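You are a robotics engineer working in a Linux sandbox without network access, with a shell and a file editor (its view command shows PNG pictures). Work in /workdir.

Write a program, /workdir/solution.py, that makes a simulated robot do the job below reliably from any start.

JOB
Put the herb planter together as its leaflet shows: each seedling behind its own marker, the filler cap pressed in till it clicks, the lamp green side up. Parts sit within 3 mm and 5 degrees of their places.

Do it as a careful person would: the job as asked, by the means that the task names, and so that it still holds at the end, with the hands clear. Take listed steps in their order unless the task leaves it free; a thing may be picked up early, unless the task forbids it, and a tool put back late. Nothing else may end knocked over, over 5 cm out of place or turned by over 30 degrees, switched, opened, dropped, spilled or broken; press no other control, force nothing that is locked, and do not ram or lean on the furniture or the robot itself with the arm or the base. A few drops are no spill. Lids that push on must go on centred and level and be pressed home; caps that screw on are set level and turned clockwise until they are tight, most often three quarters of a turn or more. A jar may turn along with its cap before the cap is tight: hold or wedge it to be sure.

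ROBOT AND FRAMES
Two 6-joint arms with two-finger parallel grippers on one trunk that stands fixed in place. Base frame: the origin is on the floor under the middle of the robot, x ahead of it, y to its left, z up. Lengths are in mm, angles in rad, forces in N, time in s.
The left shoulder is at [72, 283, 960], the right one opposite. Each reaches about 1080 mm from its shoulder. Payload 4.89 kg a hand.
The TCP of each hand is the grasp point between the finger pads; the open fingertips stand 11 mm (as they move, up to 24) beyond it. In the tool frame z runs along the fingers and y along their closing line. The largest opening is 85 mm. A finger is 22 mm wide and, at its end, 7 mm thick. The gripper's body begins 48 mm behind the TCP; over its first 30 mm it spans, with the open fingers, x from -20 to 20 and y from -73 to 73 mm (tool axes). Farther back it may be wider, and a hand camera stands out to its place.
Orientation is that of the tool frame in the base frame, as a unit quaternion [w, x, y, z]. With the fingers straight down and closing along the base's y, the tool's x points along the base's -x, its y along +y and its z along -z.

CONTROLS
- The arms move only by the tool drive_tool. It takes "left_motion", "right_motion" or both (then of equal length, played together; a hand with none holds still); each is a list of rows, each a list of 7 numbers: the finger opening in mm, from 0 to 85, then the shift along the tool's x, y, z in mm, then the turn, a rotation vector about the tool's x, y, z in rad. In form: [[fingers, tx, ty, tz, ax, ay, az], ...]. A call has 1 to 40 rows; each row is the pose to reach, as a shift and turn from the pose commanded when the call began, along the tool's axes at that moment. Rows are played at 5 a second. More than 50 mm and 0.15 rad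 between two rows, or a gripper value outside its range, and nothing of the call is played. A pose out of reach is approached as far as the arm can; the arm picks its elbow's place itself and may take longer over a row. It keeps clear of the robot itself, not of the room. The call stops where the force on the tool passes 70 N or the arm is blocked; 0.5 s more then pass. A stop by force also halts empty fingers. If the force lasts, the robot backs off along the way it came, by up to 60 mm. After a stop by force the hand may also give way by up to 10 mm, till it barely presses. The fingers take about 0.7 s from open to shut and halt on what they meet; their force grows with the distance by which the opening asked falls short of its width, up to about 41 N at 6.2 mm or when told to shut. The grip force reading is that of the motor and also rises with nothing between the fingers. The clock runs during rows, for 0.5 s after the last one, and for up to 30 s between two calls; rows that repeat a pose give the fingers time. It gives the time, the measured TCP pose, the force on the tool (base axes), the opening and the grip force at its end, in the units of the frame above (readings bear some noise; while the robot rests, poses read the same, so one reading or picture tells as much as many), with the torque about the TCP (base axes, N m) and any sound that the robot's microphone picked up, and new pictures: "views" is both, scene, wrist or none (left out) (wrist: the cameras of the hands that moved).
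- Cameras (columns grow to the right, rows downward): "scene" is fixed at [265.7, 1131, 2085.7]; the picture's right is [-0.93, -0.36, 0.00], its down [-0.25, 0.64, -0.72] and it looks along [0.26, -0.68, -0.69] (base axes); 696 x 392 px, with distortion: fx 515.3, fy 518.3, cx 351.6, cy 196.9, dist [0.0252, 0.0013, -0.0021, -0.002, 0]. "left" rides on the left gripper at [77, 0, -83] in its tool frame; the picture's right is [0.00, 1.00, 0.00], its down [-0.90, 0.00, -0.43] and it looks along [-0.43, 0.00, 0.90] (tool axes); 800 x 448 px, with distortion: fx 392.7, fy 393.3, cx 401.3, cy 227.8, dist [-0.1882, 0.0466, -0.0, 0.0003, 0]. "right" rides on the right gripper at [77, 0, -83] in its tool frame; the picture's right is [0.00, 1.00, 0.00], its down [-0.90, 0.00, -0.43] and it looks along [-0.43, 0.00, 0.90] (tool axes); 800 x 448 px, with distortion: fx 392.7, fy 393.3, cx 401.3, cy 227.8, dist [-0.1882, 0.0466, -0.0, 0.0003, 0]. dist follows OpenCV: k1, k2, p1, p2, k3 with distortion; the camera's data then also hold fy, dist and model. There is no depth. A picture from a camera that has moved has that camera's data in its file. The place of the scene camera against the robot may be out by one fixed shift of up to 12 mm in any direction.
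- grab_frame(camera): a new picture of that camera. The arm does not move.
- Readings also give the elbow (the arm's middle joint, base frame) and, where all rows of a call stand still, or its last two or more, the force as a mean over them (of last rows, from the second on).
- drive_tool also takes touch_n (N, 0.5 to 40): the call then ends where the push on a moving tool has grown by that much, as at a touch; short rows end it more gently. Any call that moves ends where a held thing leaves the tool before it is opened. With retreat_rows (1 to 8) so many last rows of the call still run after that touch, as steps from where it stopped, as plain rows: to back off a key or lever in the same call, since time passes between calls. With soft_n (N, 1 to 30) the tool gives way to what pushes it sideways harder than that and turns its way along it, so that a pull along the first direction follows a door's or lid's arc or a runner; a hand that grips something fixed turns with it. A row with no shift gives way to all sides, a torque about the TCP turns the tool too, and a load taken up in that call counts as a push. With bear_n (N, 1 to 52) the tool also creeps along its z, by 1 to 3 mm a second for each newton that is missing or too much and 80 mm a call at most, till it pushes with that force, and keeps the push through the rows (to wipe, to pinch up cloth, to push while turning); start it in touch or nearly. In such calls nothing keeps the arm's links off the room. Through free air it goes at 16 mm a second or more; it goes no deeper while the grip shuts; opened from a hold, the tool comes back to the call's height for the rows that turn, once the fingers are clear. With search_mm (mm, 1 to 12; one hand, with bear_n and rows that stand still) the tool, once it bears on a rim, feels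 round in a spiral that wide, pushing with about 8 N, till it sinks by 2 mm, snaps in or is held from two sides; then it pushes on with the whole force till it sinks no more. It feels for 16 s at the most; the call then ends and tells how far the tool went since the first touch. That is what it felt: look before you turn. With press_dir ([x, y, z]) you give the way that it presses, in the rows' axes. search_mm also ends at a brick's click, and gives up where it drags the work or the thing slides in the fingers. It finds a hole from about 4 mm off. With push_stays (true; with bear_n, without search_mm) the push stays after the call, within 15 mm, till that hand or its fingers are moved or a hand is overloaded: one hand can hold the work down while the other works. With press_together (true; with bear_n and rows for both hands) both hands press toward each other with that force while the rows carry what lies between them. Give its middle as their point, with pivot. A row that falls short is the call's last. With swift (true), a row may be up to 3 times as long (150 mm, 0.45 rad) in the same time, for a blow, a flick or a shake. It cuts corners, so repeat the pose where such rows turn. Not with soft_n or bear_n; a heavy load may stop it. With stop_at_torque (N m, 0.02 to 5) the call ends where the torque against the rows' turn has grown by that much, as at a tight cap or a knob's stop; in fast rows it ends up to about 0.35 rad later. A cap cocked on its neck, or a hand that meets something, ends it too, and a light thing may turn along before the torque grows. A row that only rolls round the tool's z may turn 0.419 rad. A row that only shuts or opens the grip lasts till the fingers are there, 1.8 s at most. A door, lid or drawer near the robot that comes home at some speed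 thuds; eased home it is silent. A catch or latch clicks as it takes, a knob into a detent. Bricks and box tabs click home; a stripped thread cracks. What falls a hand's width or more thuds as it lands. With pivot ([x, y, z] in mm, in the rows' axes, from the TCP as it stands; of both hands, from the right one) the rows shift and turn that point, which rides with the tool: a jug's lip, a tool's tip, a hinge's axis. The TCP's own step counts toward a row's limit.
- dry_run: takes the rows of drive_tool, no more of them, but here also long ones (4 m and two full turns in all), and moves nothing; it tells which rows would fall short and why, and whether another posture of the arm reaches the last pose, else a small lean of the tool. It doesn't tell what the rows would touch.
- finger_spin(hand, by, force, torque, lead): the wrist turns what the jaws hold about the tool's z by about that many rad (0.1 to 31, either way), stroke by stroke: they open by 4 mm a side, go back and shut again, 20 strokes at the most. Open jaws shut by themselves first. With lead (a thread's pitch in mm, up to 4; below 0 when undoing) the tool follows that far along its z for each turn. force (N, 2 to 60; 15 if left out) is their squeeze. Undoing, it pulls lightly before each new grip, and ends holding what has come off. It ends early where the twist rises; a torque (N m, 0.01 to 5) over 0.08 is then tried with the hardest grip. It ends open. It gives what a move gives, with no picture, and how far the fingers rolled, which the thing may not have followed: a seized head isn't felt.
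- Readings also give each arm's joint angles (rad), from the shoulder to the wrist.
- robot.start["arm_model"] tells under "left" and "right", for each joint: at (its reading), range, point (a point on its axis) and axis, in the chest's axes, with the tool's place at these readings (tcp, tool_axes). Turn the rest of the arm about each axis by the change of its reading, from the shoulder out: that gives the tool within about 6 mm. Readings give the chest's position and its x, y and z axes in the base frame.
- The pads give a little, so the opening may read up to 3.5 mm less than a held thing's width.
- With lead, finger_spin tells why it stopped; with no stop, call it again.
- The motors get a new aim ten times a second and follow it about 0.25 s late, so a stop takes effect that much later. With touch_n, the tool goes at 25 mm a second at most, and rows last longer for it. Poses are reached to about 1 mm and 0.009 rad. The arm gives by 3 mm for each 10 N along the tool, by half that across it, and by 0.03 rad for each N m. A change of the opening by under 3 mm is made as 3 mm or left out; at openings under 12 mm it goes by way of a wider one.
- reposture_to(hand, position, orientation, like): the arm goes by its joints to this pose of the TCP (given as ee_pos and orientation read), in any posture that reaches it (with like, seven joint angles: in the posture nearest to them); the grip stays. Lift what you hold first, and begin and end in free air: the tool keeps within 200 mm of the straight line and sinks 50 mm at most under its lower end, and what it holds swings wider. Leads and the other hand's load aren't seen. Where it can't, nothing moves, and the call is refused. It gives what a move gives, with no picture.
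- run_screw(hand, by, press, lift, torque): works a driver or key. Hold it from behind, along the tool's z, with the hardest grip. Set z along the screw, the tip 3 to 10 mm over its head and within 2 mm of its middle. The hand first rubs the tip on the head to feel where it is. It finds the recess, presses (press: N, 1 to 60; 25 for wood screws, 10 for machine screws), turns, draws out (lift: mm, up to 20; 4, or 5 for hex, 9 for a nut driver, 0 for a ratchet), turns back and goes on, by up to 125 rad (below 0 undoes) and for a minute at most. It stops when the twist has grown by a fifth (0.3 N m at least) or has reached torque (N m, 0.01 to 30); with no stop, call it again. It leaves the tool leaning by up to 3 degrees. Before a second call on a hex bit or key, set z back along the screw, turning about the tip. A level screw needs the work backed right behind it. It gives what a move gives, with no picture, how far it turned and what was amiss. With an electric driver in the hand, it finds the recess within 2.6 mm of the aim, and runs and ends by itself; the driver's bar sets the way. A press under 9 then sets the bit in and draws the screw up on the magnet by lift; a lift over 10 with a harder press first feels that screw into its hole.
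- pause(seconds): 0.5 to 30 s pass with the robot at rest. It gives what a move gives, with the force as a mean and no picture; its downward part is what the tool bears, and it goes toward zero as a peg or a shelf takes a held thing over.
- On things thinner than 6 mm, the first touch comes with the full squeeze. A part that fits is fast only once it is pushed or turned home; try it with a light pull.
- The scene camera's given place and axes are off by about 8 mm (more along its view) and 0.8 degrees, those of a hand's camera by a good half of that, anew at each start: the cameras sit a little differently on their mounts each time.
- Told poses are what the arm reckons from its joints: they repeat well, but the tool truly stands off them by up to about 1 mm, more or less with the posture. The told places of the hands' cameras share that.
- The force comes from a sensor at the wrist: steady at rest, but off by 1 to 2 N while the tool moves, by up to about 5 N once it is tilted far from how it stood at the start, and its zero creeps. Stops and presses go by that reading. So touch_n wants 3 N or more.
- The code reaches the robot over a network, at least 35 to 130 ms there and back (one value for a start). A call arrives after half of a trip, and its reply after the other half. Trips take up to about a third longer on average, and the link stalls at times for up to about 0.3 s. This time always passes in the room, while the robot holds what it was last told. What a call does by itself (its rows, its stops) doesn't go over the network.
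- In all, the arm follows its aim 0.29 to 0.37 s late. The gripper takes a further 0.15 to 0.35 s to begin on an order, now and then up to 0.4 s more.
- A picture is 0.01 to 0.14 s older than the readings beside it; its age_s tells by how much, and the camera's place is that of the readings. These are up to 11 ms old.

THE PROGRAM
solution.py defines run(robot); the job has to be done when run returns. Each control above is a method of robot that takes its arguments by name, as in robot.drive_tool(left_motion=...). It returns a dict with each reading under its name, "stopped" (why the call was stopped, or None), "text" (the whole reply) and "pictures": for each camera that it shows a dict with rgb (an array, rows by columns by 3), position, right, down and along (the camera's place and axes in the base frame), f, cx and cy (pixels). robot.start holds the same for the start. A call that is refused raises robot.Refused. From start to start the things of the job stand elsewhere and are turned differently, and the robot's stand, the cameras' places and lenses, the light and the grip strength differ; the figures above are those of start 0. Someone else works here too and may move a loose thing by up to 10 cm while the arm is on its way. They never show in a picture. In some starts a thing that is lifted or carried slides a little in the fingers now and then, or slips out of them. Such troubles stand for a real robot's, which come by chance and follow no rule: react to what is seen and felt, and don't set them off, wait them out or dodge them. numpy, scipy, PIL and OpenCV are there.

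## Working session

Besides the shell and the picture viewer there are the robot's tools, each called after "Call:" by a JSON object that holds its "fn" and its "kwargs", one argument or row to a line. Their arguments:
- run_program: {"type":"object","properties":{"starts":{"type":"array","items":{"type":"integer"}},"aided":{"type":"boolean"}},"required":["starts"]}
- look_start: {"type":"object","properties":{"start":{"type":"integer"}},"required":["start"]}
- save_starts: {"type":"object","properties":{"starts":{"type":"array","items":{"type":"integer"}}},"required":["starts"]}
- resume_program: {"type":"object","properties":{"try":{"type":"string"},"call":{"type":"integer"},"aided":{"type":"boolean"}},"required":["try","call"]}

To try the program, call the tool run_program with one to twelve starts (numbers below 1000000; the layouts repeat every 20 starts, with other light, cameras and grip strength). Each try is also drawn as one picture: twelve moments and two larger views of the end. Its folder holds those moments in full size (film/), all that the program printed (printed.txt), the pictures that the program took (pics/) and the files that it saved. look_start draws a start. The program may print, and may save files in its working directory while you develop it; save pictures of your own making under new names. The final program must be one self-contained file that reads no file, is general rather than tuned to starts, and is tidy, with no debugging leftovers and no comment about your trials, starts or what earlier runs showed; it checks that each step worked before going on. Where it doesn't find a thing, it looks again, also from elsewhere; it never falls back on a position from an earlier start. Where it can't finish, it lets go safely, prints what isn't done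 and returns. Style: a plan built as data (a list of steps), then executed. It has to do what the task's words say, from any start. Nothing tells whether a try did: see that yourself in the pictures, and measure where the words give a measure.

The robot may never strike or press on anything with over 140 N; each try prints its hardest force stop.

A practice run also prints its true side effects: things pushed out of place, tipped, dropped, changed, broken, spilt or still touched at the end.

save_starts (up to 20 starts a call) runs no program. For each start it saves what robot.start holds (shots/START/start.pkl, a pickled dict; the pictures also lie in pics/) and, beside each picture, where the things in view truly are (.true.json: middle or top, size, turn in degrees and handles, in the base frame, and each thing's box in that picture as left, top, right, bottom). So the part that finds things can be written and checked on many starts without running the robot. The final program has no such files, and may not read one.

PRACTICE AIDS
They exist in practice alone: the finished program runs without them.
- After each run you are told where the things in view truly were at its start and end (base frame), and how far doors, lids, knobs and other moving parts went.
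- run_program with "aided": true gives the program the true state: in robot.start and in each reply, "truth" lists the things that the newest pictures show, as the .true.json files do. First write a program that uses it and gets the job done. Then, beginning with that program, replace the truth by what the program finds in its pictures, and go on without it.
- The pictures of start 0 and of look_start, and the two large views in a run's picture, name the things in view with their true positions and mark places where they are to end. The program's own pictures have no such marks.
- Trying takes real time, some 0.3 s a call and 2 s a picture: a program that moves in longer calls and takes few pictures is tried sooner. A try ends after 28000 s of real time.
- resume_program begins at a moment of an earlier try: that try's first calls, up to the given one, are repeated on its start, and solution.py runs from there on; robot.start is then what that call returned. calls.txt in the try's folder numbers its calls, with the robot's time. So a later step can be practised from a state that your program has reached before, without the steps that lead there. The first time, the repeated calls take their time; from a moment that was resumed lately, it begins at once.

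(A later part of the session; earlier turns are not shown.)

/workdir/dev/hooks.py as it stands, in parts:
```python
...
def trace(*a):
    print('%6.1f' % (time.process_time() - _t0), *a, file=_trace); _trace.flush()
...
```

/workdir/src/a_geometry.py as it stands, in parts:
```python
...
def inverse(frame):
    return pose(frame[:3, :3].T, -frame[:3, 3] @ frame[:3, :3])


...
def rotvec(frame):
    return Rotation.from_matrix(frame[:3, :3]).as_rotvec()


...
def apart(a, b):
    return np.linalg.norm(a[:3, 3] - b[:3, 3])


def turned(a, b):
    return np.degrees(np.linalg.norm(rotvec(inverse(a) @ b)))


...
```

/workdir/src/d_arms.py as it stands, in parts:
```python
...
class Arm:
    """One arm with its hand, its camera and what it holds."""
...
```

```bash
cd /workdir; cat src/d_arms.py src/e_bench.py
```

```text
# ---------------------------------------------------------------- the arms

OPEN = 85.0
Posture = namedtuple('Posture', 'slack roll pan bones')


class Arm:
    """One arm with its hand, its camera and what it holds."""

    def __init__(self, robot, side):
        self.robot, self.side = robot, side
        self.sign = 1 if side == 'left' else -1
        self.shoulder = np.array([60.0, 420.0 * self.sign, 960.0])
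        self.mount, self.balance = np.eye(4), np.ones(3)
        self.calibrated = False
        self.opening = OPEN
        self.load = None  # the thing in the hand
        self.hold = None  # its pose in the tool's frame
        self.read(robot.start)
        self.aim = self.at

    def read(self, reply):
        w, x, y, z = reply[f'{self.side}_orientation']
        self.at = pose(Rotation.from_quat([x, y, z, w]).as_matrix(), reply[f'{self.side}_ee_pos'])
        self.width = reply[f'{self.side}_grip_width']
        self.reply = reply
        if self.load:
            self.load.at = self.at @ self.hold

    def posture(self, tool):
        """The reach left at a pose, the turns of the last and first joint, and points in the links."""
        along = tool[:3, 2]
        wrist = tool[:3, 3] - 242 * along
        x, y, _ = wrist - self.shoulder
        pan = np.arctan2(y, x) + self.sign * np.arcsin(134 / max(np.hypot(x, y), 135))
        left = np.array([-np.sin(pan), np.cos(pan), 0])
        pivot = unit(np.cross(along, left))
        knee = wrist - 100 * pivot
        end = knee + 134 * self.sign * left
        span, line = np.linalg.norm(end - self.shoulder), unit(end - self.shoulder)
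        near = (span ** 2 + 425 ** 2 - 392 ** 2) / (2 * span)
        elbow = self.shoulder + near * line + np.sqrt(max(425 ** 2 - near ** 2, 0)) * np.cross(line, left)
        roll = np.arctan2(-tool[:3, 0] @ np.cross(pivot, along), -tool[:3, 0] @ pivot)
        bones = [np.linspace(a, b, count, endpoint=False) for a, b, count in (
            (wrist + 50 * along, wrist, 1), (wrist, knee, 3), (knee, end, 3), (end, elbow, 9))]
        return Posture(817 - span, np.degrees(roll), np.degrees(pan), np.vstack(bones))

    def reaches(self, tool, spare=4):
        posture = self.posture(tool)
        return spare <= posture.slack < 520 and abs(posture.roll) < 170 - spare and angle(tool[:3, 2], -Z) < 63

    def drawn_in(self, tool, by=0):
        """A pose moved toward the shoulder by so much, or as far as it takes to reach it."""
        toward = unit((self.shoulder - tool[:3, 3]) * [1, 1, 0])
        while by < 400 and self.posture(shift(*toward * by) @ tool).slack < 6:
            by += 8
        return shift(*toward * by) @ tool

    def bearing(self, tool):
        """A pose's turn about the upright, as the last joint is wound, and its lean after that turn."""
        level, posture = swing(tool[:3, 2], -Z) @ tool, self.posture(tool)
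        yaw = np.degrees(np.arctan2(-level[1, 0], -level[0, 0]))
        yaw += 360 * round((posture.pan + posture.roll - yaw) / 360)
        return np.r_[tool[:3, 3], yaw, turn(Z, -yaw)[:3, :3] @ tool[:3, 2]]

    def line(self, start, goal, stride, swivel, eased=False):
        """Poses on the way to a goal; what hangs upright at both ends stays upright."""
        a, b = self.bearing(start), self.bearing(goal)
        turning = abs(b[3] - a[3]) + angle(a[4:], b[4:])
        steps = max(apart(start, goal) / stride, turning / swivel, 0.1) * (1.5 if eased else 1)
        shares = np.linspace(0, 1, int(np.ceil(steps)) + 1)[1:]
        if eased:
            shares = shares ** 2 * (3 - 2 * shares)
        return [shift(*c[:3]) @ turn(Z, c[3]) @ swing(-Z, c[4:]) @ DOWN for c in a + shares[:, None] * (b - a)]

    def drive(self, poses, views='none', **guards):
        """Plays poses as rows. Tells why it was stopped, if it was."""
        while poses:
            steps = []
            while poses and len(steps) < 40 and turned(self.aim, poses[0]) < 150:
                steps.append(inverse(self.aim) @ poses[0])
                poses = poses[1:]
            rows = [[float(value) for value in (self.opening, *step[:3, 3], *rotvec(step))] for step in steps]
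            self.read(self.robot.drive_tool(**{f'{self.side}_motion': rows},
                                            views='none' if poses else views, **guards))
            self.aim = self.aim @ steps[-1]
            stopped = self.reply['stopped']
            if stopped or apart(self.aim, self.at) > 4 or turned(self.aim, self.at) > 2:
                self.aim = self.at
                return stopped or 'out of reach'
        return None

    def move(self, *goals, look=False):
        """Goes through free air by straight lines, and takes a picture at the end if asked."""
        poses = [self.aim]
        for goal in goals:
            poses += self.line(poses[-1], goal, 35 if self.load else 45, 6, eased=True)
        stopped = self.drive(poses[1:] + poses[-1:], views='wrist' if look else 'none')
        if stopped:
            raise Trouble(f'the {self.side} arm was stopped on its way: {stopped}')
        return View(self.reply['pictures'][self.side], self) if look else None

    def look(self):
        return View(self.robot.grab_frame(camera=self.side)['pictures'][self.side], self)

    def trim(self, goal, within=0.2):
        """Goes to a pose close by, making up for what the arm lags behind its aim."""
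        for _ in range(3):
            self.move(shift(*self.aim[:3, 3] - self.at[:3, 3]) @ goal)
            if apart(self.at, goal) < within:
                break

    def feel(self, way, force, stride):
        """Goes straight by so much, or till it touches something. Tells whether it did."""
        start, was = self.aim, self.at[:3, 3]
        stopped = self.drive(self.line(start, shift(*way) @ start, stride, 6), touch_n=force)
        if stopped and 'as was asked' not in stopped:
            raise Trouble(f'the {self.side} arm was stopped: {stopped}')
        if stopped:
            self.aim = shift(*unit(way) * (unit(way) @ (self.at[:3, 3] - was))) @ start
        return bool(stopped)

    def fingers(self, opening):
        self.opening = opening
        self.drive([self.aim] * 4)

# ---------------------------------------------------------------- the table top

TABLE = (590, -640), (1090, 720)  # where parts are looked for
STANDING = (0.5, 0.5, 6, 3, 3, 1.5)  # likely errors of a part at rest, as fit takes them
STEADY = (0.15, 0.15, 0.6, 2, 2, 0.8)  # those of the trough or the deck


def good(found):
    return found.edges > 0.56 and found.colours > 0.55 and found.count > 20


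def leaning(target, yaw, tilt, distance):
    """The tool's pose from which its camera looks at a point."""
    axes = turn(Z, yaw) @ turn(Y, -tilt) @ DOWN
    return shift(*target) @ axes @ pose(LENS[:3, :3]) @ shift(z=-distance) @ inverse(LENS)


class Bench:
    """What is known of the table top, and the ways over it."""

    def __init__(self, robot):
        self.arms = [Arm(robot, side) for side in ('right', 'left')]
        self.things = []
        self.table = 750.0

    def all(self, kind):
        return [thing for thing in self.things if thing.kind == kind]

    def others(self, *left_out):
        return [thing for thing in self.things if thing not in left_out]

    def solid(self, *left_out):
        """The things that can hide others."""
        return [thing for thing in self.others(*left_out) if thing.kind not in ('holder', 'leaflet')]

    def holder(self, thing):
        """The holder that a thing stands in, if it stands on a board."""
        foot = thing.at @ shift(z=-thing.shape.height)
        on_board = abs(foot[2, 3] - self.table - BOARD) < 4.5 and angle(foot[:3, 2], Z) < 8
        return [Thing('holder', foot @ shift(z=thing.shape.socket))] * bool(on_board and thing.shape.socket)

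    def measure(self, thing, views, freedom=STANDING, reach=4.0, calibrate=False):
        """Fits a thing to pictures, from where it is thought to be."""
        views = [view for view in views if view.covers(thing.skin)] or views
        return fit(views, thing.kind, thing.at, freedom, self.solid(thing) + self.holder(thing), reach,
                   shift(*thing.middle), calibrate)

    def gaps(self, arm, tool, opening, things, load=None, floor=None):
        """The room that a pose leaves to the floor and to each thing, beyond a safe margin."""
        groups = [carry(tool, points) for points in hand_points(round(opening))]
        groups += [arm.posture(tool).bones, np.zeros((0, 3)) if load is None else carry(tool, load)]
        points = np.vstack(groups)
        margins = np.repeat([1, 3, 6, 64, 2], [len(group) for group in groups])
        floor = self.table + BOARD if floor is None else floor
        return np.array([(points[:, 2] - margins).min() - floor]
                        + [(thing.distance(points, margins + 20) - margins).min() for thing in things])

    def route(self, arm, goal):
        """Corners of a way to a pose that keeps the arm and its load clear of everything."""
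        load = carry(arm.hold, arm.load.shape.skin) if arm.load else None
        things = self.others(arm.load)

        def room(tool):
            return self.gaps(arm, tool, arm.opening, things, load)

        ends = [(end, room(end)) for end in (arm.aim, goal)]

        def clear(tool, margin):
            needed = np.min([gaps - 2 + 0.2 * apart(tool, end) for end, gaps in ends], axis=0)
            return arm.reaches(tool, 1) and (room(tool) >= np.minimum(needed, margin)).all()

        top = max(arm.aim[2, 3], goal[2, 3])
        for margin in (18, 6):
            for rise, back in sorted(product((0, 30, 70, 120, 170, 230), (0, 90, 200)), key=sum):
                corners = [arm.drawn_in(shift(z=top + rise - end[2, 3]) @ end, back) for end, _ in ends] + [goal]
                legs = [leg for leg in zip([arm.aim] + corners, corners) if not np.allclose(*leg, atol=1e-3)]
                if all(clear(tool, margin) for leg in legs for tool in arm.line(*leg, 22, 9)):
                    return [end for _, end in legs]
        raise Trouble(f'no clear way for the {arm.side} arm')

    def park(self, arm):
        rest = shift(500, 500 * arm.sign, 1100) @ DOWN
        if apart(arm.aim, rest) > 10:
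            arm.move(*self.route(arm, rest))

    def go(self, arm, goal, look=False):
        """Takes an arm to a pose, with the other one out of its way."""
        for other in self.arms:
            if other is not arm:
                self.park(other)
        return arm.move(*self.route(arm, goal), look=look)

    def look_over(self, arm, target, yaw, tilt):
        """A picture of a point, from above the tallest part."""
        for distance in range(280, 520, 10):
            tool = leaning(target, yaw, tilt, distance)
            if carry(tool, np.vstack(hand_points(OPEN)))[:, 2].min() > self.table + 235:
                break
        return self.go(arm, arm.drawn_in(tool), look=True)

    # ------------------------------------------------------------ finding things

    def stances(self, kind, step):
        """Rounds of poses to search for: square to the table, then turned any way."""
        shape = SHAPES[kind]
        stride = min(15, np.degrees(1.6 * step / shape.skin[:, 0].max()))
        whole = 180 if shape.half_turn else 360
        square = [side + off for side in range(0, whole, 90) for off in stride * np.arange(-2, 3)]
        for yaws in [[0]] if shape.rounded else [square, np.arange(0, whole, stride)]:
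            yield [shift(z=self.table + foot + shape.height) @ turn(Z, yaw) for foot in shape.stands for yaw in yaws]

    def fallen(self, kind):
        """Poses of a part that lies on its side."""
        shape = SHAPES[kind]
        for floor in (self.table, self.table + BOARD):
            lying = turn(Y, shape.lies)
            lying = shift(z=floor - carry(lying, shape.skin)[:, 2].min()) @ lying
            yield from (turn(Z, yaw) @ lying for yaw in range(0, 360, 15))

    def spot(self, kind, views, stances, region, step):
        """The clear sightings of a kind, the best first."""
        rough = not views[0].arm.calibrated
        sightings = [self.measure(Thing(kind, guess), views, STANDING, step * (2 if rough else 1.5), rough)
                     for guess in search(views, SHAPES[kind], stances, *region, step)]
        return sorted(filter(good, sightings), key=lambda found: (0.5 - found.edges) * found.count ** 0.5)

    def gather(self, kind, count, views, region=TABLE):
        """Adds things of a kind that the pictures show, till there are so many."""
        shape = SHAPES[kind]
        step = 7.0 if shape.skin[:, 0].max() > 100 else 3.0
        rounds = [(stances, step) for stances in self.stances(kind, step)]
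        for stances, step in rounds + ([(list(self.fallen(kind)), 4.5)] if shape.lies else []):
            for found in self.spot(kind, views, stances, region, step) if len(self.all(kind)) < count else ():
                new = Thing(kind, found.at)
                if len(self.all(kind)) < count and all(
                        np.linalg.norm(new.middle - thing.middle) > 20 for thing in self.all(kind)):
                    self.things.append(new)
        return len(self.all(kind)) >= count

    def calibrate(self, arm, thing, views):
        """Finds how the camera sits on the hand, from all round a big part."""
        facing = arm.posture(leaning(thing.at[:3, 3], 0, 0, 300)).pan
        views += [self.look_over(arm, thing.at[:3, 3], facing + yaw, tilt)
                  for yaw, tilt in ((-75, 12), (0, 0), (75, 12))]
        for reach in (12, 3):
            found = self.measure(thing, views, (1, 1, 3, 8, 8, 8), reach, calibrate=True)
            thing.at, arm.mount = found.at, found.mount
        if found.edges < 0.7:
            raise Trouble(f'the pictures of the {thing.kind} disagree')
        arm.calibrated = True
        self.table = found.at[2, 3] - thing.shape.height - thing.shape.stands[0]

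    def balance(self, arm, views):
        """Sets a camera's colours so that the trough is white."""
        trough = self.all('trough')[0]
        points = carry(trough.at, trough.shape.patches[0][1])
        seen = np.vstack([view.smooth[tuple(view.project(points[view.shows(points)]).astype(int).T[::-1])]
                          for view in views])
        arm.balance = 1 / np.median(seen / seen.mean(axis=1, keepdims=True), axis=0)
        for view in views:
            view.cache.clear()

    def survey(self, wanted):
        """Calibrates both cameras and finds every part."""
        for arm in self.arms:
            arm.move(shift(z=max(0, 1080 - arm.aim[2, 3])) @ arm.aim)
        pictures = {}
        for arm, gauge in zip(self.arms, ('deck', 'trough')):
            views = [self.look_over(arm, (780, y * arm.sign, self.table + 40), 0, 20) for y in (460, 240, 20)]
            if not self.gather(gauge, 1, views):
                raise Trouble(f'the {gauge} is not to be seen')
            self.calibrate(arm, self.all(gauge)[0], views)
            if self.gather('trough', 1, views):
                self.balance(arm, views)
            pictures[arm] = views
        for kind, count in wanted.items():
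            for arm in self.arms[::1 if kind in ('float', 'cap', 'post', 'lamp') else -1]:
                self.gather(kind, count, pictures[arm])
        self.gather('leaflet', 1, sum(pictures.values(), []))
```

```bash
cd /workdir; cat src/f_steps.py dev/hooks.py dev/lib.py dev/sv.py dev/sf.py
```

```text
# ---------------------------------------------------------------- the plan

# point: where the pads meet the part; heading: 0 closes along its y; bite: how far the
# fingertips go beyond the point; squeeze and spread: the openings to hold and to clear it.
Grip = namedtuple('Grip', 'point heading width bite squeeze spread tilts cost')
ANY_TILT = (0, 10, 20, 30, 38, 45, 52, -10, -20, -30, -38, -45, -52)
GRIPS = {
    'float': [Grip((0, 0, -16), 0, 12, 10, 0, 32, ANY_TILT[:7], 0)],
    'deck': [Grip((0, -34.4, -4), heading, 51, 4.5, 0, 62, (0,), 0) for heading in (0, 180)],
    'cup': [Grip((0, 0, -4), 0, 55.5, 4, 52, 68, ANY_TILT, 0)],
    'seedling': [Grip((0, 0, -6), 0, 34, 6, 32.5, 47, ANY_TILT, 0)],
    'marker': [Grip((0, 0, -6), 0, 4, 7, 0, 16, ANY_TILT[:4], 0)],
    'cap': [Grip((0, 0, -4), 0, 36, 4, 33, 48, ANY_TILT, 0)],
    'post': [Grip((0, 0, -40), 0, 14, 14, 0, 34, ANY_TILT[:7], 0),
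             Grip((0, 0, -65), 0, 14, 14, 0, 34, ANY_TILT[3:7], -3)],
    'lamp': [Grip((x, 0, -6), 0, 36, 6, 0, 50, ANY_TILT, abs(x) / 5) for x in (0, -40, 40)],
}

# seat: the part's top on its base; entry: how far it goes in; hover: how far over its seat
# it is lined up; drop: how far over it it may be let go; click: it has to be pressed home.
Step = namedtuple('Step', 'title kind base seat entry hover drop click', defaults=(0, False))
COLUMNS = {'sage': -CUP_PITCH, 'dill': 0.0, 'mint': CUP_PITCH}
PLAN = [
    Step('float into its tube', 'float', 'trough', (*FLOAT_AT, 36), 35, 50),
    Step('deck onto the trough', 'deck', 'trough', (0, 0, 10), 6, 56),
    *[Step(f'net cup for the {herb}', 'cup', 'deck', (COLUMNS[herb], CUP_ROW, 10), 45, 60, drop=8)
      for herb in reversed(HERBS)],
    *[Step(f'{herb} seedling', f'{herb} seedling', 'deck', (COLUMNS[herb], CUP_ROW, 25), 53, 68, drop=8)
      for herb in HERBS],
    *[Step(f'{herb} marker', f'{herb} marker', 'deck', (COLUMNS[herb], SLOT_ROW, 26), 24, 38)
      for herb in HERBS],
    Step('filler cap', 'cap', 'deck', (*CAP_AT, 10), 9, 26, drop=3, click=True),
    Step('left post', 'post', 'deck', (-POST_SPAN, CUP_ROW, 119), 80, 92),
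    Step('right post', 'post', 'deck', (POST_SPAN, CUP_ROW, 119), 80, 92),
    Step('lamp, green side up', 'lamp', 'deck', (0, CUP_ROW, 116), 19, 34),
]

# ---------------------------------------------------------------- doing it

STAND_OFF = 70.0
IN_HAND = (1.0, 0.6, 1.0, 0.5, 0.7, 2.0)  # likely errors of a held part, in the tool's axes
Way = namedtuple('Way', 'cost arm grip tool')


def holds(kind):
    """The ways to grip a part, the plainest first: their cost, and the tool in the part's frame."""
    ways = []
    for grip in GRIPS[kind.split()[-1]]:
        for tilt in grip.tilts:
            tool = (shift(*grip.point) @ turn(Z, grip.heading) @ turn(Y, -tilt) @ DOWN
                    @ shift(z=grip.bite - fingertip(grip.width)))
            if SHAPES[kind].distance(carry(tool, hand_points(grip.spread)[2]), 20).min() > 3:
                ways.append((grip.cost + 0.3 * abs(tilt) + 3 * (tilt < 0), grip, tool))
    return sorted(ways, key=lambda way: way[0])


def spins(shape, at):
    """The poses that are as good as a given one."""
    if shape.rounded:
        level = np.degrees(np.arctan2(-at[2, 1], -at[2, 0])) if angle(at[:3, 2], Z) > 10 else 0
        return [at @ turn(Z, level + spin) for spin in range(0, 360, 15)]
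    return [at, at @ turn(Z, 180)] if shape.half_turn else [at]


def nearest(shape, seat, at):
    """The pose in a seat that a part comes to with the least turn."""
    if shape.rounded:
        return pose((swing(at[:3, 2], seat[:3, 2]) @ at)[:3, :3], seat[:3, 3])
    return min(spins(shape, seat), key=lambda spun: turned(spun, at))


class Job(Bench):
    """Carries the steps of the plan out."""

    def seat(self, step):
        return self.all(step.base)[0].at @ shift(*step.seat)

    def best_way(self, arm, grip, hold, thing, at, rise, drop=0):
        """The roomiest way for the hand to meet a part at a pose, if there is one."""
        things, best = self.others(thing), Way(np.inf, arm, grip, None)
        floor = min(self.table + BOARD, carry(at, thing.shape.skin)[:, 2].min())
        for spun in spins(thing.shape, at):
            tool = spun @ hold
            if not all(map(arm.reaches, (tool, tool @ shift(z=-STAND_OFF), shift(z=rise) @ tool))):
                continue
            gaps = self.gaps(arm, tool, grip.width, things, floor=floor)
            if -drop < gaps.min() < 0:
                tool = shift(z=0.3 - gaps.min()) @ tool
                gaps = self.gaps(arm, tool, grip.width, things, floor=floor)
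            passes = [(tool @ shift(z=-back), grip.spread) for back in (0, 15, 35, STAND_OFF)]
            for stop, opening in passes + [(shift(z=rise * share) @ tool, grip.width) for share in (0.5, 1)]:
                if gaps.min() >= 0:
                    gaps = np.minimum(gaps, self.gaps(arm, stop, opening, things, floor=floor))
            posture = arm.posture(tool)
            cost = 6 * np.sum(np.clip(1 - gaps / 10, 0, 1) ** 2) + abs(posture.roll) / 60 + 60 / (posture.slack + 5)
            if gaps.min() >= 0 and cost < best.cost:
                best = Way(cost, arm, grip, tool)
        return best

    def choose(self, step, thing):
        """The arm and grip with which a thing can be both taken and put in its seat."""
        best = Way(np.inf, None, None, None)
        for cost, grip, hold in holds(thing.kind):
            for arm in self.arms if cost < best.cost - 8 else ():
                take = self.best_way(arm, grip, hold, thing, thing.at, thing.shape.socket + 20)
                if cost + take.cost < best.cost:
                    put = self.best_way(arm, grip, hold, thing, self.seat(step), step.hover, step.drop)
                    if cost + take.cost + put.cost < best.cost:
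                        best = take._replace(cost=cost + take.cost + put.cost)
        return best

    def confirm(self, thing, views, freedom=STANDING):
        found = self.measure(thing, views, freedom)
        if not good(found):
            raise Trouble(f'the {thing.kind} is not where it was')
        return found.at

    def fetch(self, step, thing, way):
        """Takes a thing and lifts it clear."""
        arm, grip, hold = way.arm, way.grip, inverse(thing.at) @ way.tool
        arm.opening = grip.spread
        views = [self.go(arm, way.tool @ shift(z=-STAND_OFF), look=True)]
        thing.at = self.confirm(thing, views)
        tool = thing.at @ hold
        arm.move(tool @ shift(z=-STAND_OFF))
        if arm.feel(tool[:3, 2] * STAND_OFF, 5, 5):
            raise Trouble(f'the hand met something on its way to the {thing.kind}')
        views.append(arm.move(tool, look=True))
        thing.at = self.confirm(thing, views)
        arm.fingers(grip.squeeze)
        if abs(arm.width - grip.width) > 3.5:
            raise Trouble(f'the fingers missed the {thing.kind}')
        self.things += self.holder(thing)
        arm.load, arm.hold = thing, inverse(views[-1].tool) @ thing.at
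        arm.move(shift(z=thing.shape.socket + 20) @ arm.aim)

    def look_at_load(self, arm, view):
        thing = arm.load
        found = fit([view], thing.kind, view.tool @ arm.hold, IN_HAND, frame=view.tool @ shift(z=12))
        if not good(found):
            raise Trouble(f'the {thing.kind} is not in the hand as it was')
        thing.at, arm.hold = found.at, inverse(view.tool) @ found.at

    def move_base(self, base, at):
        motion = at @ inverse(base.at)
        for thing in self.things:
            if thing.step or thing.kind == 'trough':
                thing.at = motion @ thing.at

    def deliver(self, step, arm, grip):
        """Lines the held thing up over its seat, lowers it in and lets go."""
        thing, base = arm.load, self.all(step.base)[0]
        way = self.best_way(arm, grip, inverse(arm.hold), thing, self.seat(step), step.hover, step.drop)
        if way.tool is None:
            raise Trouble(f'the {thing.kind} cannot be brought to its place')
        early = (way.tool @ arm.hold)[2, 3] - self.seat(step)[2, 3]
        hover = shift(z=step.hover - early) @ way.tool
        if thing.kind == 'deck':
            view = self.go(arm, shift(-110, 0, 20) @ hover, look=True)
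            self.look_at_load(arm, view)
            self.move_base(base, self.confirm(base, [view], STEADY))
        view = self.go(arm, hover, look=True)
        for _ in range(3):
            self.look_at_load(arm, view)
            if thing.kind != 'deck':
                self.move_base(base, self.confirm(base, [view], STEADY))
            goal = shift(z=step.hover) @ nearest(thing.shape, self.seat(step), thing.at)
            motion = goal @ inverse(thing.at)
            if apart(goal, thing.at) < 1.5 and turned(goal, thing.at) < 0.5:
                break
            view = arm.move(motion @ arm.aim, look=True)
        goal = motion @ view.tool
        down = step.hover - step.entry - 4 if thing.kind != 'deck' else 0
        arm.trim(shift(z=-down) @ pose((motion @ arm.aim)[:3, :3], goal[:3, 3]))
        left = lambda: arm.at[2, 3] - goal[2, 3] + step.hover - early
        touched = arm.feel(-Z * min(12, left() + 3), 4, 1.2)
        if not touched and left() > 8:
            touched = arm.feel(-Z * (left() - 6), 6, 3.5)
        if not touched:
            touched = arm.feel(-Z * (left() + (0 if early else 3)), 4, 1.2)
        trace('   lowered', step.title, 'left %.1f' % left(), touched, 'early %.1f' % early)
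        if left() > 4 and touched:
            arm.drive([arm.aim] * 3, bear_n=10, search_mm=3)
            trace('   searched', 'left %.1f' % left(), arm.at[:3, 3] - goal[:3, 3])
            arm.aim = arm.at
        thing.at = nearest(thing.shape, self.seat(step), thing.at)
        thing.step, arm.load = step, None
        arm.fingers(grip.spread)
        view = arm.move(arm.aim @ shift(z=-STAND_OFF), look=True)
        found = self.measure(thing, [view], (1, 1, 1, 2, 2, 4))
        trace('   placed', found.at[:3, 3] - thing.at[:3, 3], turned(found.at, thing.at))

    def press(self, step, thing):
        arm = self.arms[0]
        hold = DOWN @ shift(z=-fingertip(0))
        way = self.best_way(arm, Grip(None, 0, 0, 0, 0, 0, (), 0), hold, thing, thing.at, 20)
        arm.opening = 0
        self.go(arm, shift(z=20) @ way.tool, look=True)
        arm.feel(-Z * 24, 4, 1.5)
        for force in (15, 25, 35, 50):
            arm.drive([arm.aim] * 6, bear_n=force)
            trace(arm.reply['text'][-500:])
        arm.aim = arm.at
        view = arm.move(shift(z=70) @ way.tool, look=True)
        found = self.measure(thing, [view], (1, 1, 1, 2, 2, 4))

    def carry_out(self, step):
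        ways = [(self.choose(step, thing), thing) for thing in self.all(step.kind) if not thing.step]
        way, thing = min(ways, key=lambda pair: pair[0].cost)
        if way.tool is None:
            raise Trouble('no way')
        trace('STEP', step.title, way.arm.side, 'cost %.1f' % way.cost, 'tilt %.0f' % angle(way.tool[:3, 2], -thing.at[:3, 2]), way.arm.posture(way.tool)[:2])
        self.fetch(step, thing, way)
        self.deliver(step, way.arm, way.grip)
        if step.click:
            self.press(step, thing)


def run(robot):
    job = Job(robot)
    job.survey(Counter(step.kind for step in PLAN))
    for step in PLAN:
        try:
            job.carry_out(step)
        except Trouble as trouble:
            print(step.title, trouble)
            return
    for arm in job.arms:
        job.park(arm)

# ======== dev hooks
import pickle, time, zlib
np.set_printoptions(precision=2, suppress=True, linewidth=200)
_trace = open('trace.txt', 'w'); _t0 = time.process_time()
def trace(*a):
    print('%6.1f' % (time.process_time() - _t0), *a, file=_trace); _trace.flush()
_views = []; _state = {'truth': {}, 'calls': 0}
_vi = View.__init__
def _view_init(self, picture, arm):
    _vi(self, picture, arm); self.n = len(_views); _views.append(1)
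    rec = dict(picture=picture, side=arm.side, at=arm.at, width=arm.width, mount=arm.mount, balance=arm.balance, truth=_state.get('last'),
               things=[(t.kind, t.at) for t in _state['bench'].things] if 'bench' in _state else [], load=(arm.load.kind, arm.hold) if arm.load else None)
    pickle.dump(rec, open('view%03d.pkl' % self.n, 'wb'))
    trace('view', self.n, arm.side, arm.at[:3, 3], 'call', _state['calls'])
View.__init__ = _view_init
_bi = Bench.__init__
def _bench_init(self, robot):
    _bi(self, robot); _state['bench'] = self
Bench.__init__ = _bench_init
_fit = fit; _fits = []
def fit(views, kind, guess, freedom, things=(), reach=3.0, frame=None, calibrate=False):
    f = _fit(views, kind, guess, freedom, things, reach, frame, calibrate)
    _fits.append(dict(views=[v.n for v in views], kind=kind, guess=guess, freedom=freedom, things=[(t.kind, t.at) for t in things], reach=reach, frame=frame, at=f.at, mount=views[0].arm.mount))
    if good(f) or len(views) < 3:
        trace('  fit#%d' % (len(_fits) - 1), kind, [v.n for v in views], f.at[:3, 3], 'd', f.at[:3, 3] - guess[:3, 3], np.degrees(rotvec(f.at @ inverse(guess))), 'e%.2f c%.2f n%d' % (f.edges, f.colours, f.count))
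    return f
class _Spy:
    def __init__(self, robot): self._r = robot; self.start = robot.start; self.Refused = robot.Refused
    def __getattr__(self, name):
        f = getattr(self._r, name)
        def call(**kw):
            o = f(**kw); _state['calls'] += 1
            if 'truth' in o: _state['last'] = o['truth']
            extra = {k: v for k, v in o.items() if not k.startswith(('left_', 'right_', 'chest')) and k not in ('pictures', 'truth', 'text', 'time_s') and 'joints allow' not in k and v is not None}
            opts = {k: v for k, v in kw.items() if 'motion' not in k and k != 'views'}
            side = 'left' if 'left_motion' in kw else 'right'
            if name == 'drive_tool' and (extra or opts or np.allclose(np.array(kw[side + '_motion'])[:, 1:], 0, atol=1e-6)):
                trace('  call', _state['calls'], side, opts, o[side + '_ee_pos'], 'F', o[side + '_contact_force'], 'w', kw[side + '_motion'][0][0], o[side + '_grip_width'], o[side + '_finger_force'], {k: str(v)[:150] for k, v in extra.items()} or '')
            return o
        return call
_run = run
def run(robot):
    try:
        _run(_Spy(robot))
    finally:
        trace('end')
        pickle.dump(_fits, open('fits.pkl', 'wb'))
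import glob, pickle, time, sys
_src=''.join(open(f).read() for f in sorted(glob.glob('/workdir/src/*.py')))
exec(compile(_src,'src','exec'),globals())
STARTS=(0,4,5,7,8,10,11,12,14,17,18,19)
class FakeArm:
    def __init__(s,side):
        s.side=side; s.width=85; s.camera_offset=np.zeros(3); s.mount=np.eye(4); s.balance=np.ones(3,np.float32)
def load(s):
    L=pickle.load(open(f'/workdir/runs/006_start{s}/log.pkl','rb'))
    arms={k:FakeArm(k) for k in ('left','right')}
    views=[]
    offs={'left':[],'right':[]}
    for o in L:
        side=list(o['pictures'])[0]; a=arms[side]; a.width=o[side+'_grip_width']; a.at=shift(*o[side+'_ee_pos'])
        v=View(o['pictures'][side],a); views.append(v)
    truth={}
    for o in L:
        for t in o['truth']: truth[(t['name'],tuple(t['centre']))]=t
    return arms,views,list(truth.values())
NAMES={'planter trough':'trough','water-level float':'float','planter deck':'deck','net cup':'cup','lamp post':'post','grow lamp':'lamp','filler cap':'cap'}
def true_pose(t):
    k=NAMES.get(t['name'],t['name'])
    if k not in SHAPES: return k,None
    top=t['foot_top_z'][1]
    if 'seedling' in k: top=t['foot_top_z'][0]+68
    return k,shift(t['centre'][0],t['centre'][1],top)@turn(Z,t['yaw'])
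def draw(view,items,img=None,scale=1):
    im=(view.rgb[:,:,::-1].copy() if img is None else img)
    if scale!=1 and img is None: im=cv2.resize(im,None,fx=scale,fy=scale,interpolation=cv2.INTER_CUBIC)
    for shape,at,col in items:
        p=placed_edges(view,shape,at)[0]; it=Thing.__new__(Thing); it.shape=shape; it.at=at
        p=p[view.shows(p,[it])]
        for u in (view.project(p)+0.5)*scale-0.5: cv2.circle(im,(int(round(u[0]*16)),int(round(u[1]*16))),12,col,-1,cv2.LINE_AA,4)
    return im
np.set_printoptions(precision=2,suppress=True,linewidth=200)
def view_of(run,n,mount=None,arms={}):
    r=pickle.load(open(f'/workdir/runs/{run}/view{n:03d}.pkl','rb'))
    a=arms.setdefault((run,r['side']),FakeArm(r['side'])); a.at=r['at']; a.width=r['width']; a.mount=r['mount'] if mount is None else mount; a.balance=r['balance']
    v=View(r['picture'],a); v.rec=r; v.n=n
    return v
def fits_of(run): return pickle.load(open(f'/workdir/runs/{run}/fits.pkl','rb'))
def label(im,t):
    cv2.putText(im,str(t),(6,22),0,0.7,(0,0,0),4); cv2.putText(im,str(t),(6,22),0,0.7,(0,255,255),2); return im
def sheet(ims,cols,path):
    while len(ims)%cols: ims.append(np.zeros_like(ims[0]))
    cv2.imwrite('/workdir/v/'+path,np.vstack([np.hstack(ims[i:i+cols]) for i in range(0,len(ims),cols)]))
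from lib import *
# raw views: run n n n
run=sys.argv[1]; ns=[int(a) for a in sys.argv[2:]]
ims=[label(view_of(run,n).rec['picture']['rgb'][:,:,::-1].copy(),n) for n in ns]
if len(ims)>6: ims=[cv2.resize(i,None,fx=0.65,fy=0.65,interpolation=cv2.INTER_AREA) for i in ims]
sheet(ims,min(len(ims),2 if len(ims)<=6 else 3),'sv.png')
from lib import *
# fit overlays: run fit#[:view,view] ...   (crops around the part)
def overlay(run,f,n,tag,S=400):
    v=view_of(run,n,f['mount']); sh=SHAPES[f['kind']]
    u=np.clip(v.project(carry(f['at'],sh.skin)),0,[WIDE,HIGH]); c=(u.min(0)+u.max(0))/2; half=max((u.max(0)-u.min(0)).max()/2+10,40); sc=S/2/half
    M=np.array([[sc,0,S/2-sc*c[0]],[0,sc,S/2-sc*c[1]]])
    im=cv2.warpAffine(v.rgb[:,:,::-1],M,(S,S),flags=cv2.INTER_CUBIC)
    p,nr,tg,w,cl=find_edges(v,sh,f['at'],[Thing(f['kind'],f['at'])]+[Thing(*t) for t in f['things']],2.0)
    miss=dot(v.project(p)-tg,nr)*min(1,apart(v.eye,f['at'])/200)
    for q,m,c_ in zip(v.project(p)@M[:,:2].T+M[:,2],miss,cl):
        cv2.circle(im,(int(q[0]*16),int(q[1]*16)),18,(0,255,0) if abs(m)<0.9 and c_>0.25 else (0,0,255),-1,cv2.LINE_AA,4)
    return label(im,f"{tag} {f['kind']} v{n}")
if __name__=='__main__':
    run=sys.argv[1]; F=fits_of(run); jobs=[]
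    for a in sys.argv[2:]:
        k=int(a.split(':')[0]); f=F[k]
        jobs+=[(f,n,f'#{k}') for n in ([int(x) for x in a.split(':')[1].split(',')] if ':' in a else f['views'][-2:])]
    S=400 if len(jobs)>4 else 700
    ims=[overlay(run,*j,S) for j in jobs]
    sheet(ims,min(len(ims),4 if len(ims)>6 else 3 if len(ims)>4 else 2),'sf.png')
```

```bash
cd /workdir; tail -8 runs/011_start19/calls.txt | cut -c1-900; cat runs/011_start19/printed.txt; grep -n "STEP\|lowered\|placed\|searched" runs/011_start19/trace.txt; head -60 runs/011_start19/trace.txt | tail -30
```

```text
89 259.9 s drive_tool
90 265.1 s drive_tool
91 266.3 s drive_tool
92 267.5 s drive_tool
93 268.6 s drive_tool
94 269.8 s drive_tool
95 272.5 s drive_tool
96 275.2 s drive_tool
net cup for the sage the left arm was stopped: out of reach
45:  24.4 STEP float into its tube right cost 5.3 tilt 10 (np.float64(181.1503955053853), np.float64(-40.56383685846085))
62:  25.4    lowered float into its tube left 1.8 True early 0.0
66:  25.5    placed [-0.48 -0.29  2.56] 0.625884753210742
67:  25.5 STEP deck onto the trough right cost 8.5 tilt 0 (np.float64(172.06476525389485), np.float64(-3.6044762820622354))
83:  26.0    lowered deck onto the trough left 2.0 True early 0.0
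87:  26.1    placed [-0.07 -0.01  0.23] 0.2104287487444974
88:  27.4 STEP net cup for the mint left cost 6.9 tilt 0 (np.float64(310.9801599712051), np.float64(-49.08212844278161))
108:  28.3    lowered net cup for the mint left -1.3 False early 0.0
112:  28.4    placed [ 0.27  0.61 -0.27] 0.8748553420481512
113:  29.2 STEP net cup for the dill left cost 6.9 tilt 0 (np.float64(236.8099035226163), np.float64(-49.036231917090895))
130:  30.1    lowered net cup for the dill left -0.7 True early 0.0
134:  30.1    placed [ 0.66 -0.32 -0.64] 0.7493408207905896
135:  30.6 STEP net cup for the sage left cost 7.0 tilt 0 (np.float64(162.33364200725418), np.float64(-49.0334749384913))
  12.7   fit#43 sage marker [2] [646.69 247.04 809.94] d [-0.31 -0.96 -0.34] [0.03 0.03 3.03] e0.47 c0.42 n56
  12.9   fit#44 sage marker [2] [671.39 262.52 810.02] d [ 0.39 -0.48 -0.26] [ 0.03  0.01 -2.9 ] e0.41 c0.70 n23
  12.9   fit#45 sage marker [2] [667.78 251.42 810.11] d [-0.22  0.42 -0.17] [-0.01  0.06  5.18] e0.41 c0.35 n26
  12.9   fit#46 sage marker [2] [656.5  261.1  810.68] d [0.5 1.1 0.4] [-0.06 -0.19  0.2 ] e0.57 c0.85 n35
  12.9   fit#47 sage marker [2] [647.   237.79 809.9 ] d [-0.   -1.21 -0.38] [-0.07 -0.15 -1.75] e0.38 c0.54 n49
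  13.4   fit#48 dill marker [6, 7, 8, 10, 11] [732.8  413.73 810.39] d [1.8  0.73 0.11] [-0.21 -0.46  2.88] e0.82 c0.89 n189
  14.0   fit#50 mint marker [6, 7, 8, 10, 11] [806.67 418.32 807.89] d [ 0.67 -0.68 -2.4 ] [-0.29 -0.16  2.27] e0.62 c0.89 n225
  14.2   fit#51 cap [0, 1, 2, 3, 4, 5] [ 904.74 -366.57  776.04] d [-0.26  0.43 -1.24] [ 0.02 -0.44  0.  ] e0.71 c0.80 n201
  15.3   fit#52 post [0, 1, 2, 3, 4, 5] [ 665.69 -369.68  956.82] d [ 0.69  0.32 -0.46] [-0.07  0.14  0.  ] e0.72 c0.70 n388
  15.4   fit#54 post [0, 1, 2, 3, 4, 5] [ 734.88 -369.7   957.14] d [-2.12  0.3  -0.14] [ 0.03 -0.13  0.  ] e0.74 c0.70 n445
  15.5   fit#55 post [0, 1] [ 679.96 -631.61  957.15] d [-0.04 -0.61 -0.13] [-0.04  0.05  0.  ] e0.54 c0.70 n95
  15.5   fit#57 post [0, 1] [ 646.95 -595.3   956.85] d [-0.05 -0.3  -0.44] [-0.14  0.04  0.  ] e0.48 c0.70 n96
  16.1   fit#60 lamp [0, 1, 2, 3, 4, 5] [ 790.35 -316.56  785.62] d [-2.65  1.44 -0.66] [-0.12  0.11  0.03] e0.91 c0.85 n1276
  23.4   fit#66 leaflet [1, 2, 3, 4, 5, 9, 10, 11] [1013.82   66.23  751.78] d [-3.18 -0.77  1.5 ] [-0.44 -0.52  1.2 ] e0.82 c1.00 n216
  24.4 STEP float into its tube right cost 5.3 tilt 10 (np.float64(181.1503955053853), np.float64(-40.56383685846085))
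  24.5 view 12 right [ 810.4 -358.4  930.1] call 18
  24.6   fit#72 float [12] [ 820.16 -369.29  864.82] d [-0.22 -0.31  2.  ] [ 0.3  -0.01 -0.  ] e0.94 c0.97 n76
  24.6   call 20 right {'touch_n': 5} [818.1, -366.8, 863.1] F [0.4, -0.5, 0.5] w 32.0 31.5 0.1 
  24.6   call 21 right {} [818.1, -366.8, 863.3] F [0.4, -0.3, 0.5] w 32.0 31.5 0.0 
  24.6 view 13 right [ 818.1 -366.8  863.3] call 21
  24.7   fit#73 float [12, 13] [ 820.38 -369.59  863.99] d [ 0.22 -0.3  -0.84] [ 0.18  0.15 -0.  ] e0.97 c0.94 n149
  24.7   call 22 right {} [818.1, -366.8, 863.3] F [0.2, -0.5, 0.5] w 0.0 11.9 27.9 
  25.2 view 14 right [754.9 168.4 910.8] call 24
  25.3   fit#74 float [14] [757.75 170.72 911.49] d [-0.42  0.85 -0.04] [-0.15 -0.52 -0.  ] e0.87 c0.79 n65
  25.3   fit#75 trough [14] [790.19  50.65 824.18] d [-0.09  0.47 -1.11] [-0.07  0.   -0.05] e0.88 c0.97 n61
  25.3 view 15 right [755.2 168.4 909.6] call 25
  25.3   fit#76 float [15] [758.   170.87 910.32] d [-0.06  0.14  0.07] [-0.08 -0.1   0.  ] e0.88 c0.79 n66
  25.4   fit#77 trough [15] [790.51  50.72 824.13] d [ 0.32  0.07 -0.04] [-0.02 -0.04  0.04] e0.84 c0.97 n59
  25.4   call 29 right {'touch_n': 4} [755.2, 168.2, 886.7] F [0.3, -0.1, 0.4] w 0.0 11.9 27.7 
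  25.4   call 30 right {'touch_n': 6} [755.5, 168.1, 865.3] F [0.4, -0.1, 0.4] w 0.0 11.9 27.9 
```

View /workdir/runs/011_start19/film.png

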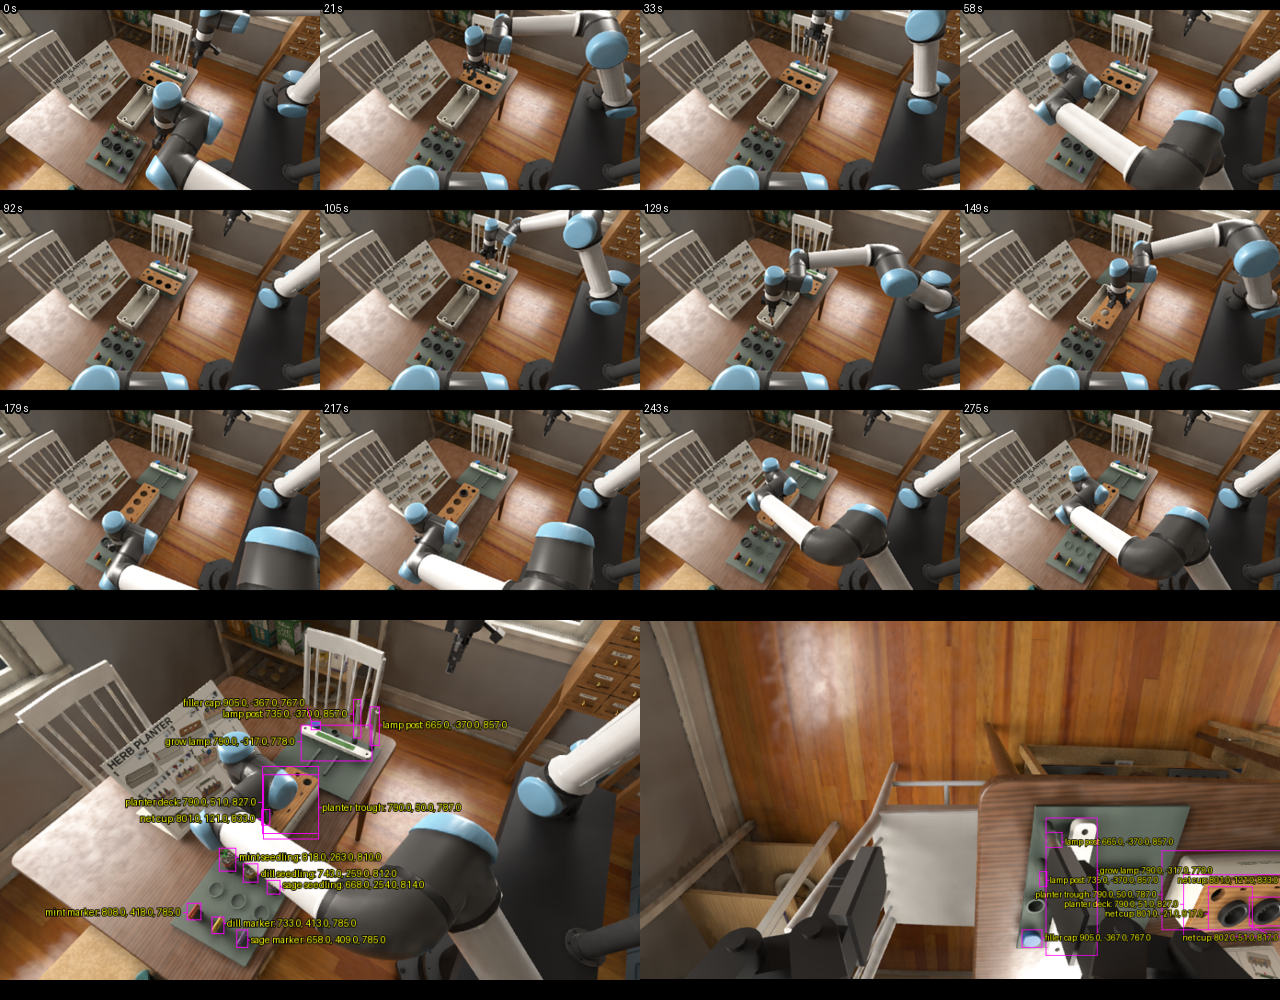

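```bash
cd /workdir; cp solution.py /tmp/sol_keep.py; cat > solution.py <<'E'
def run(robot):
    print(robot.start['text'][:1500])
    print({k:v for k,v in robot.start.items() if not k.startswith(('left','right','chest','arm_model')) and k not in ('pictures','text','truth')})
    o=robot.pause(seconds=1)
    print(o['left_ee_pos'],o['left_contact_force'])
E
```

```text
(no output)
```

Call:
{"fn": "resume_program", "kwargs": {
  "try": "011_start19",
  "call": 96,
  "aided": true
}}

```text
start 19: the program ran to its end; ended at 277 s after 1 calls; force stops 0; side effects: herb cup mint is still touched; picture: runs/012_start19/film.png
truly, at the start (base frame, mm): planter trough middle [790.0, 50.0, 787.0], turned -90.0 degrees; water-level float middle [820.0, -370.0, 811.0], turned -90.0 degrees; planter deck middle [790.0, -205.0, 772.0], turned 0.0 degrees; net cup middle [663.0, 329.0, 785.0], turned -86.0 degrees; sage seedling middle [668.0, 254.0, 814.0], turned -86.0 degrees; sage marker middle [658.0, 409.0, 785.0], turned -86.0 degrees; net cup middle [738.0, 334.0, 785.0], turned -86.0 degrees; dill seedling middle [743.0, 259.0, 812.0], turned -86.0 degrees; dill marker middle [733.0, 413.0, 785.0], turned -86.0 degrees; net cup middle [813.0, 338.0, 785.0], turned -86.0 degrees; mint seedling middle [818.0, 263.0, 810.0], turned -86.0 degrees; mint marker middle [808.0, 418.0, 785.0], turned -86.0 degrees; lamp post middle [665.0, -370.0, 857.0], turned -90.0 degrees; lamp post middle [735.0, -370.0, 857.0], turned -90.0 degrees; grow lamp middle [790.0, -317.0, 778.0], turned 0.0 degrees; filler cap middle [905.0, -367.0, 767.0], turned 0.0 degrees
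truly, at the end (base frame, mm): planter trough middle [790.0, 50.0, 787.0], turned -90.0 degrees; water-level float middle [758.0, 170.0, 809.0], turned -15.0 degrees; planter deck middle [790.0, 51.0, 827.0], turned -90.0 degrees; net cup middle [801.0, -21.0, 817.0], turned -57.0 degrees; sage seedling middle [668.0, 254.0, 814.0], turned -86.0 degrees; sage marker middle [658.0, 409.0, 785.0], turned -86.0 degrees; net cup middle [802.0, 51.0, 817.0], turned -88.0 degrees; dill seedling middle [743.0, 259.0, 812.0], turned -86.0 degrees; dill marker middle [733.0, 413.0, 785.0], turned -86.0 degrees; net cup middle [801.0, 121.0, 834.0], turned -85.0 degrees; mint seedling middle [818.0, 263.0, 810.0], turned -86.0 degrees; mint marker middle [808.0, 418.0, 785.0], turned -86.0 degrees; lamp post middle [665.0, -370.0, 857.0], turned -90.0 degrees; lamp post middle [735.0, -370.0, 857.0], turned -90.0 degrees; grow lamp middle [790.0, -317.0, 778.0], turned 0.0 degrees; filler cap middle [905.0, -367.0, 767.0], turned 0.0 degrees
time_s: 275.2
left_ee_pos: [801.5, 122.1, 872.6]
left_orientation: [0.0, 0.367, 0.93, -0.016]
left_contact_force: [-0.5, 0.3, 0.8]
left_ft_torque: [-0.03, -0.07, 0.02]
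left_grip_width: 53.5
left_finger_force: 3.8
left_joint angles: [0.204, 0.843, 0.0, 1.058, 1.895, 1.539, -0.548]
left_elbow: [369.0, 349.0, 1243.0]
right_ee_pos: [500.0, -500.4, 1100.5]
right_orientation: [-0.002, 0.002, 1.0, -0.001]
right_contact_force: [-0.2, 0.7, -0.1]
right_ft_torque: [-0.08, -0.03, -0.01]
right_grip_width: 62.3
right_finger_force: 0.0
right_joint angles: [-0.483, -0.148, 0.0, 1.815, 1.665, 1.574, -0.48]
right_elbow: [8.0, -385.0, 1380.1]
left joints allow a turn about the tool's z of: [2.443, -3.491]
chest position: [0.0, -0.1, 960.0]
chest axes: [[1.0, 0.0, 0.0], [0.0, 1.0, 0.0], [0.0, 0.0, 1.0]]
{'stopped': None, 'time_s': 275.2}
[801.5, 122.1, 872.7] [-0.4, 0.1, 0.5]
```

```bash
cd /workdir; cat >> dev/hooks.py <<'E'
_ri = Arm.read
def _read(self, reply):
    _ri(self, reply)
Arm.read = _read
_di = Arm.drive
def _drive(self, poses, views='none', **guards):
    last = poses[-1]
    out = _di(self, poses, views, **guards)
    if out == 'out of reach' or (not out and (apart(last, self.at) > 1.5 or turned(last, self.at) > 0.8)):
        trace('  OFF call', _state['calls'], self.side, 'aim', last[:3, 3], 'off', self.at[:3, 3] - last[:3, 3], np.degrees(rotvec(self.at @ inverse(last))), out)
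    return out
Arm.drive = _drive
E
cat src/*.py dev/hooks.py > solution.py
```

```text
(no output)
```

Call:
{"fn": "run_program", "kwargs": {
  "starts": [19],
  "aided": true
}}

```text
start 19: the program ran to its end; ended at 142 s after 39 calls; force stops 0; side effects: herb deck is still touched; picture: runs/013_start19/film.png
truly, at the start (base frame, mm): planter trough middle [790.0, 50.0, 787.0], turned -90.0 degrees; water-level float middle [820.0, -370.0, 811.0], turned -90.0 degrees; planter deck middle [790.0, -205.0, 772.0], turned 0.0 degrees; net cup middle [663.0, 329.0, 785.0], turned -86.0 degrees; sage seedling middle [668.0, 254.0, 814.0], turned -86.0 degrees; sage marker middle [658.0, 409.0, 785.0], turned -86.0 degrees; net cup middle [738.0, 334.0, 785.0], turned -86.0 degrees; dill seedling middle [743.0, 259.0, 812.0], turned -86.0 degrees; dill marker middle [733.0, 413.0, 785.0], turned -86.0 degrees; net cup middle [813.0, 338.0, 785.0], turned -86.0 degrees; mint seedling middle [818.0, 263.0, 810.0], turned -86.0 degrees; mint marker middle [808.0, 418.0, 785.0], turned -86.0 degrees; lamp post middle [665.0, -370.0, 857.0], turned -90.0 degrees; lamp post middle [735.0, -370.0, 857.0], turned -90.0 degrees; grow lamp middle [790.0, -317.0, 778.0], turned 0.0 degrees; filler cap middle [905.0, -367.0, 767.0], turned 0.0 degrees
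truly, at the end (base frame, mm): planter trough middle [790.0, 50.0, 787.0], turned -90.0 degrees; water-level float middle [758.0, 170.0, 809.0], turned -28.0 degrees; planter deck middle [790.0, -204.0, 792.0], turned 0.0 degrees; net cup middle [663.0, 329.0, 785.0], turned -86.0 degrees; sage seedling middle [668.0, 254.0, 814.0], turned -86.0 degrees; sage marker middle [658.0, 409.0, 785.0], turned -86.0 degrees; net cup middle [738.0, 334.0, 785.0], turned -86.0 degrees; dill seedling middle [743.0, 259.0, 812.0], turned -86.0 degrees; dill marker middle [733.0, 413.0, 785.0], turned -86.0 degrees; net cup middle [813.0, 338.0, 785.0], turned -86.0 degrees; mint seedling middle [818.0, 263.0, 810.0], turned -86.0 degrees; mint marker middle [808.0, 418.0, 785.0], turned -86.0 degrees; lamp post middle [665.0, -370.0, 857.0], turned -90.0 degrees; lamp post middle [735.0, -370.0, 857.0], turned -90.0 degrees; grow lamp middle [790.0, -317.0, 778.0], turned 0.0 degrees; lamp board middle [790.0, -255.0, 769.0], turned -90.0 degrees
deck onto the trough the deck cannot be brought to its place
```

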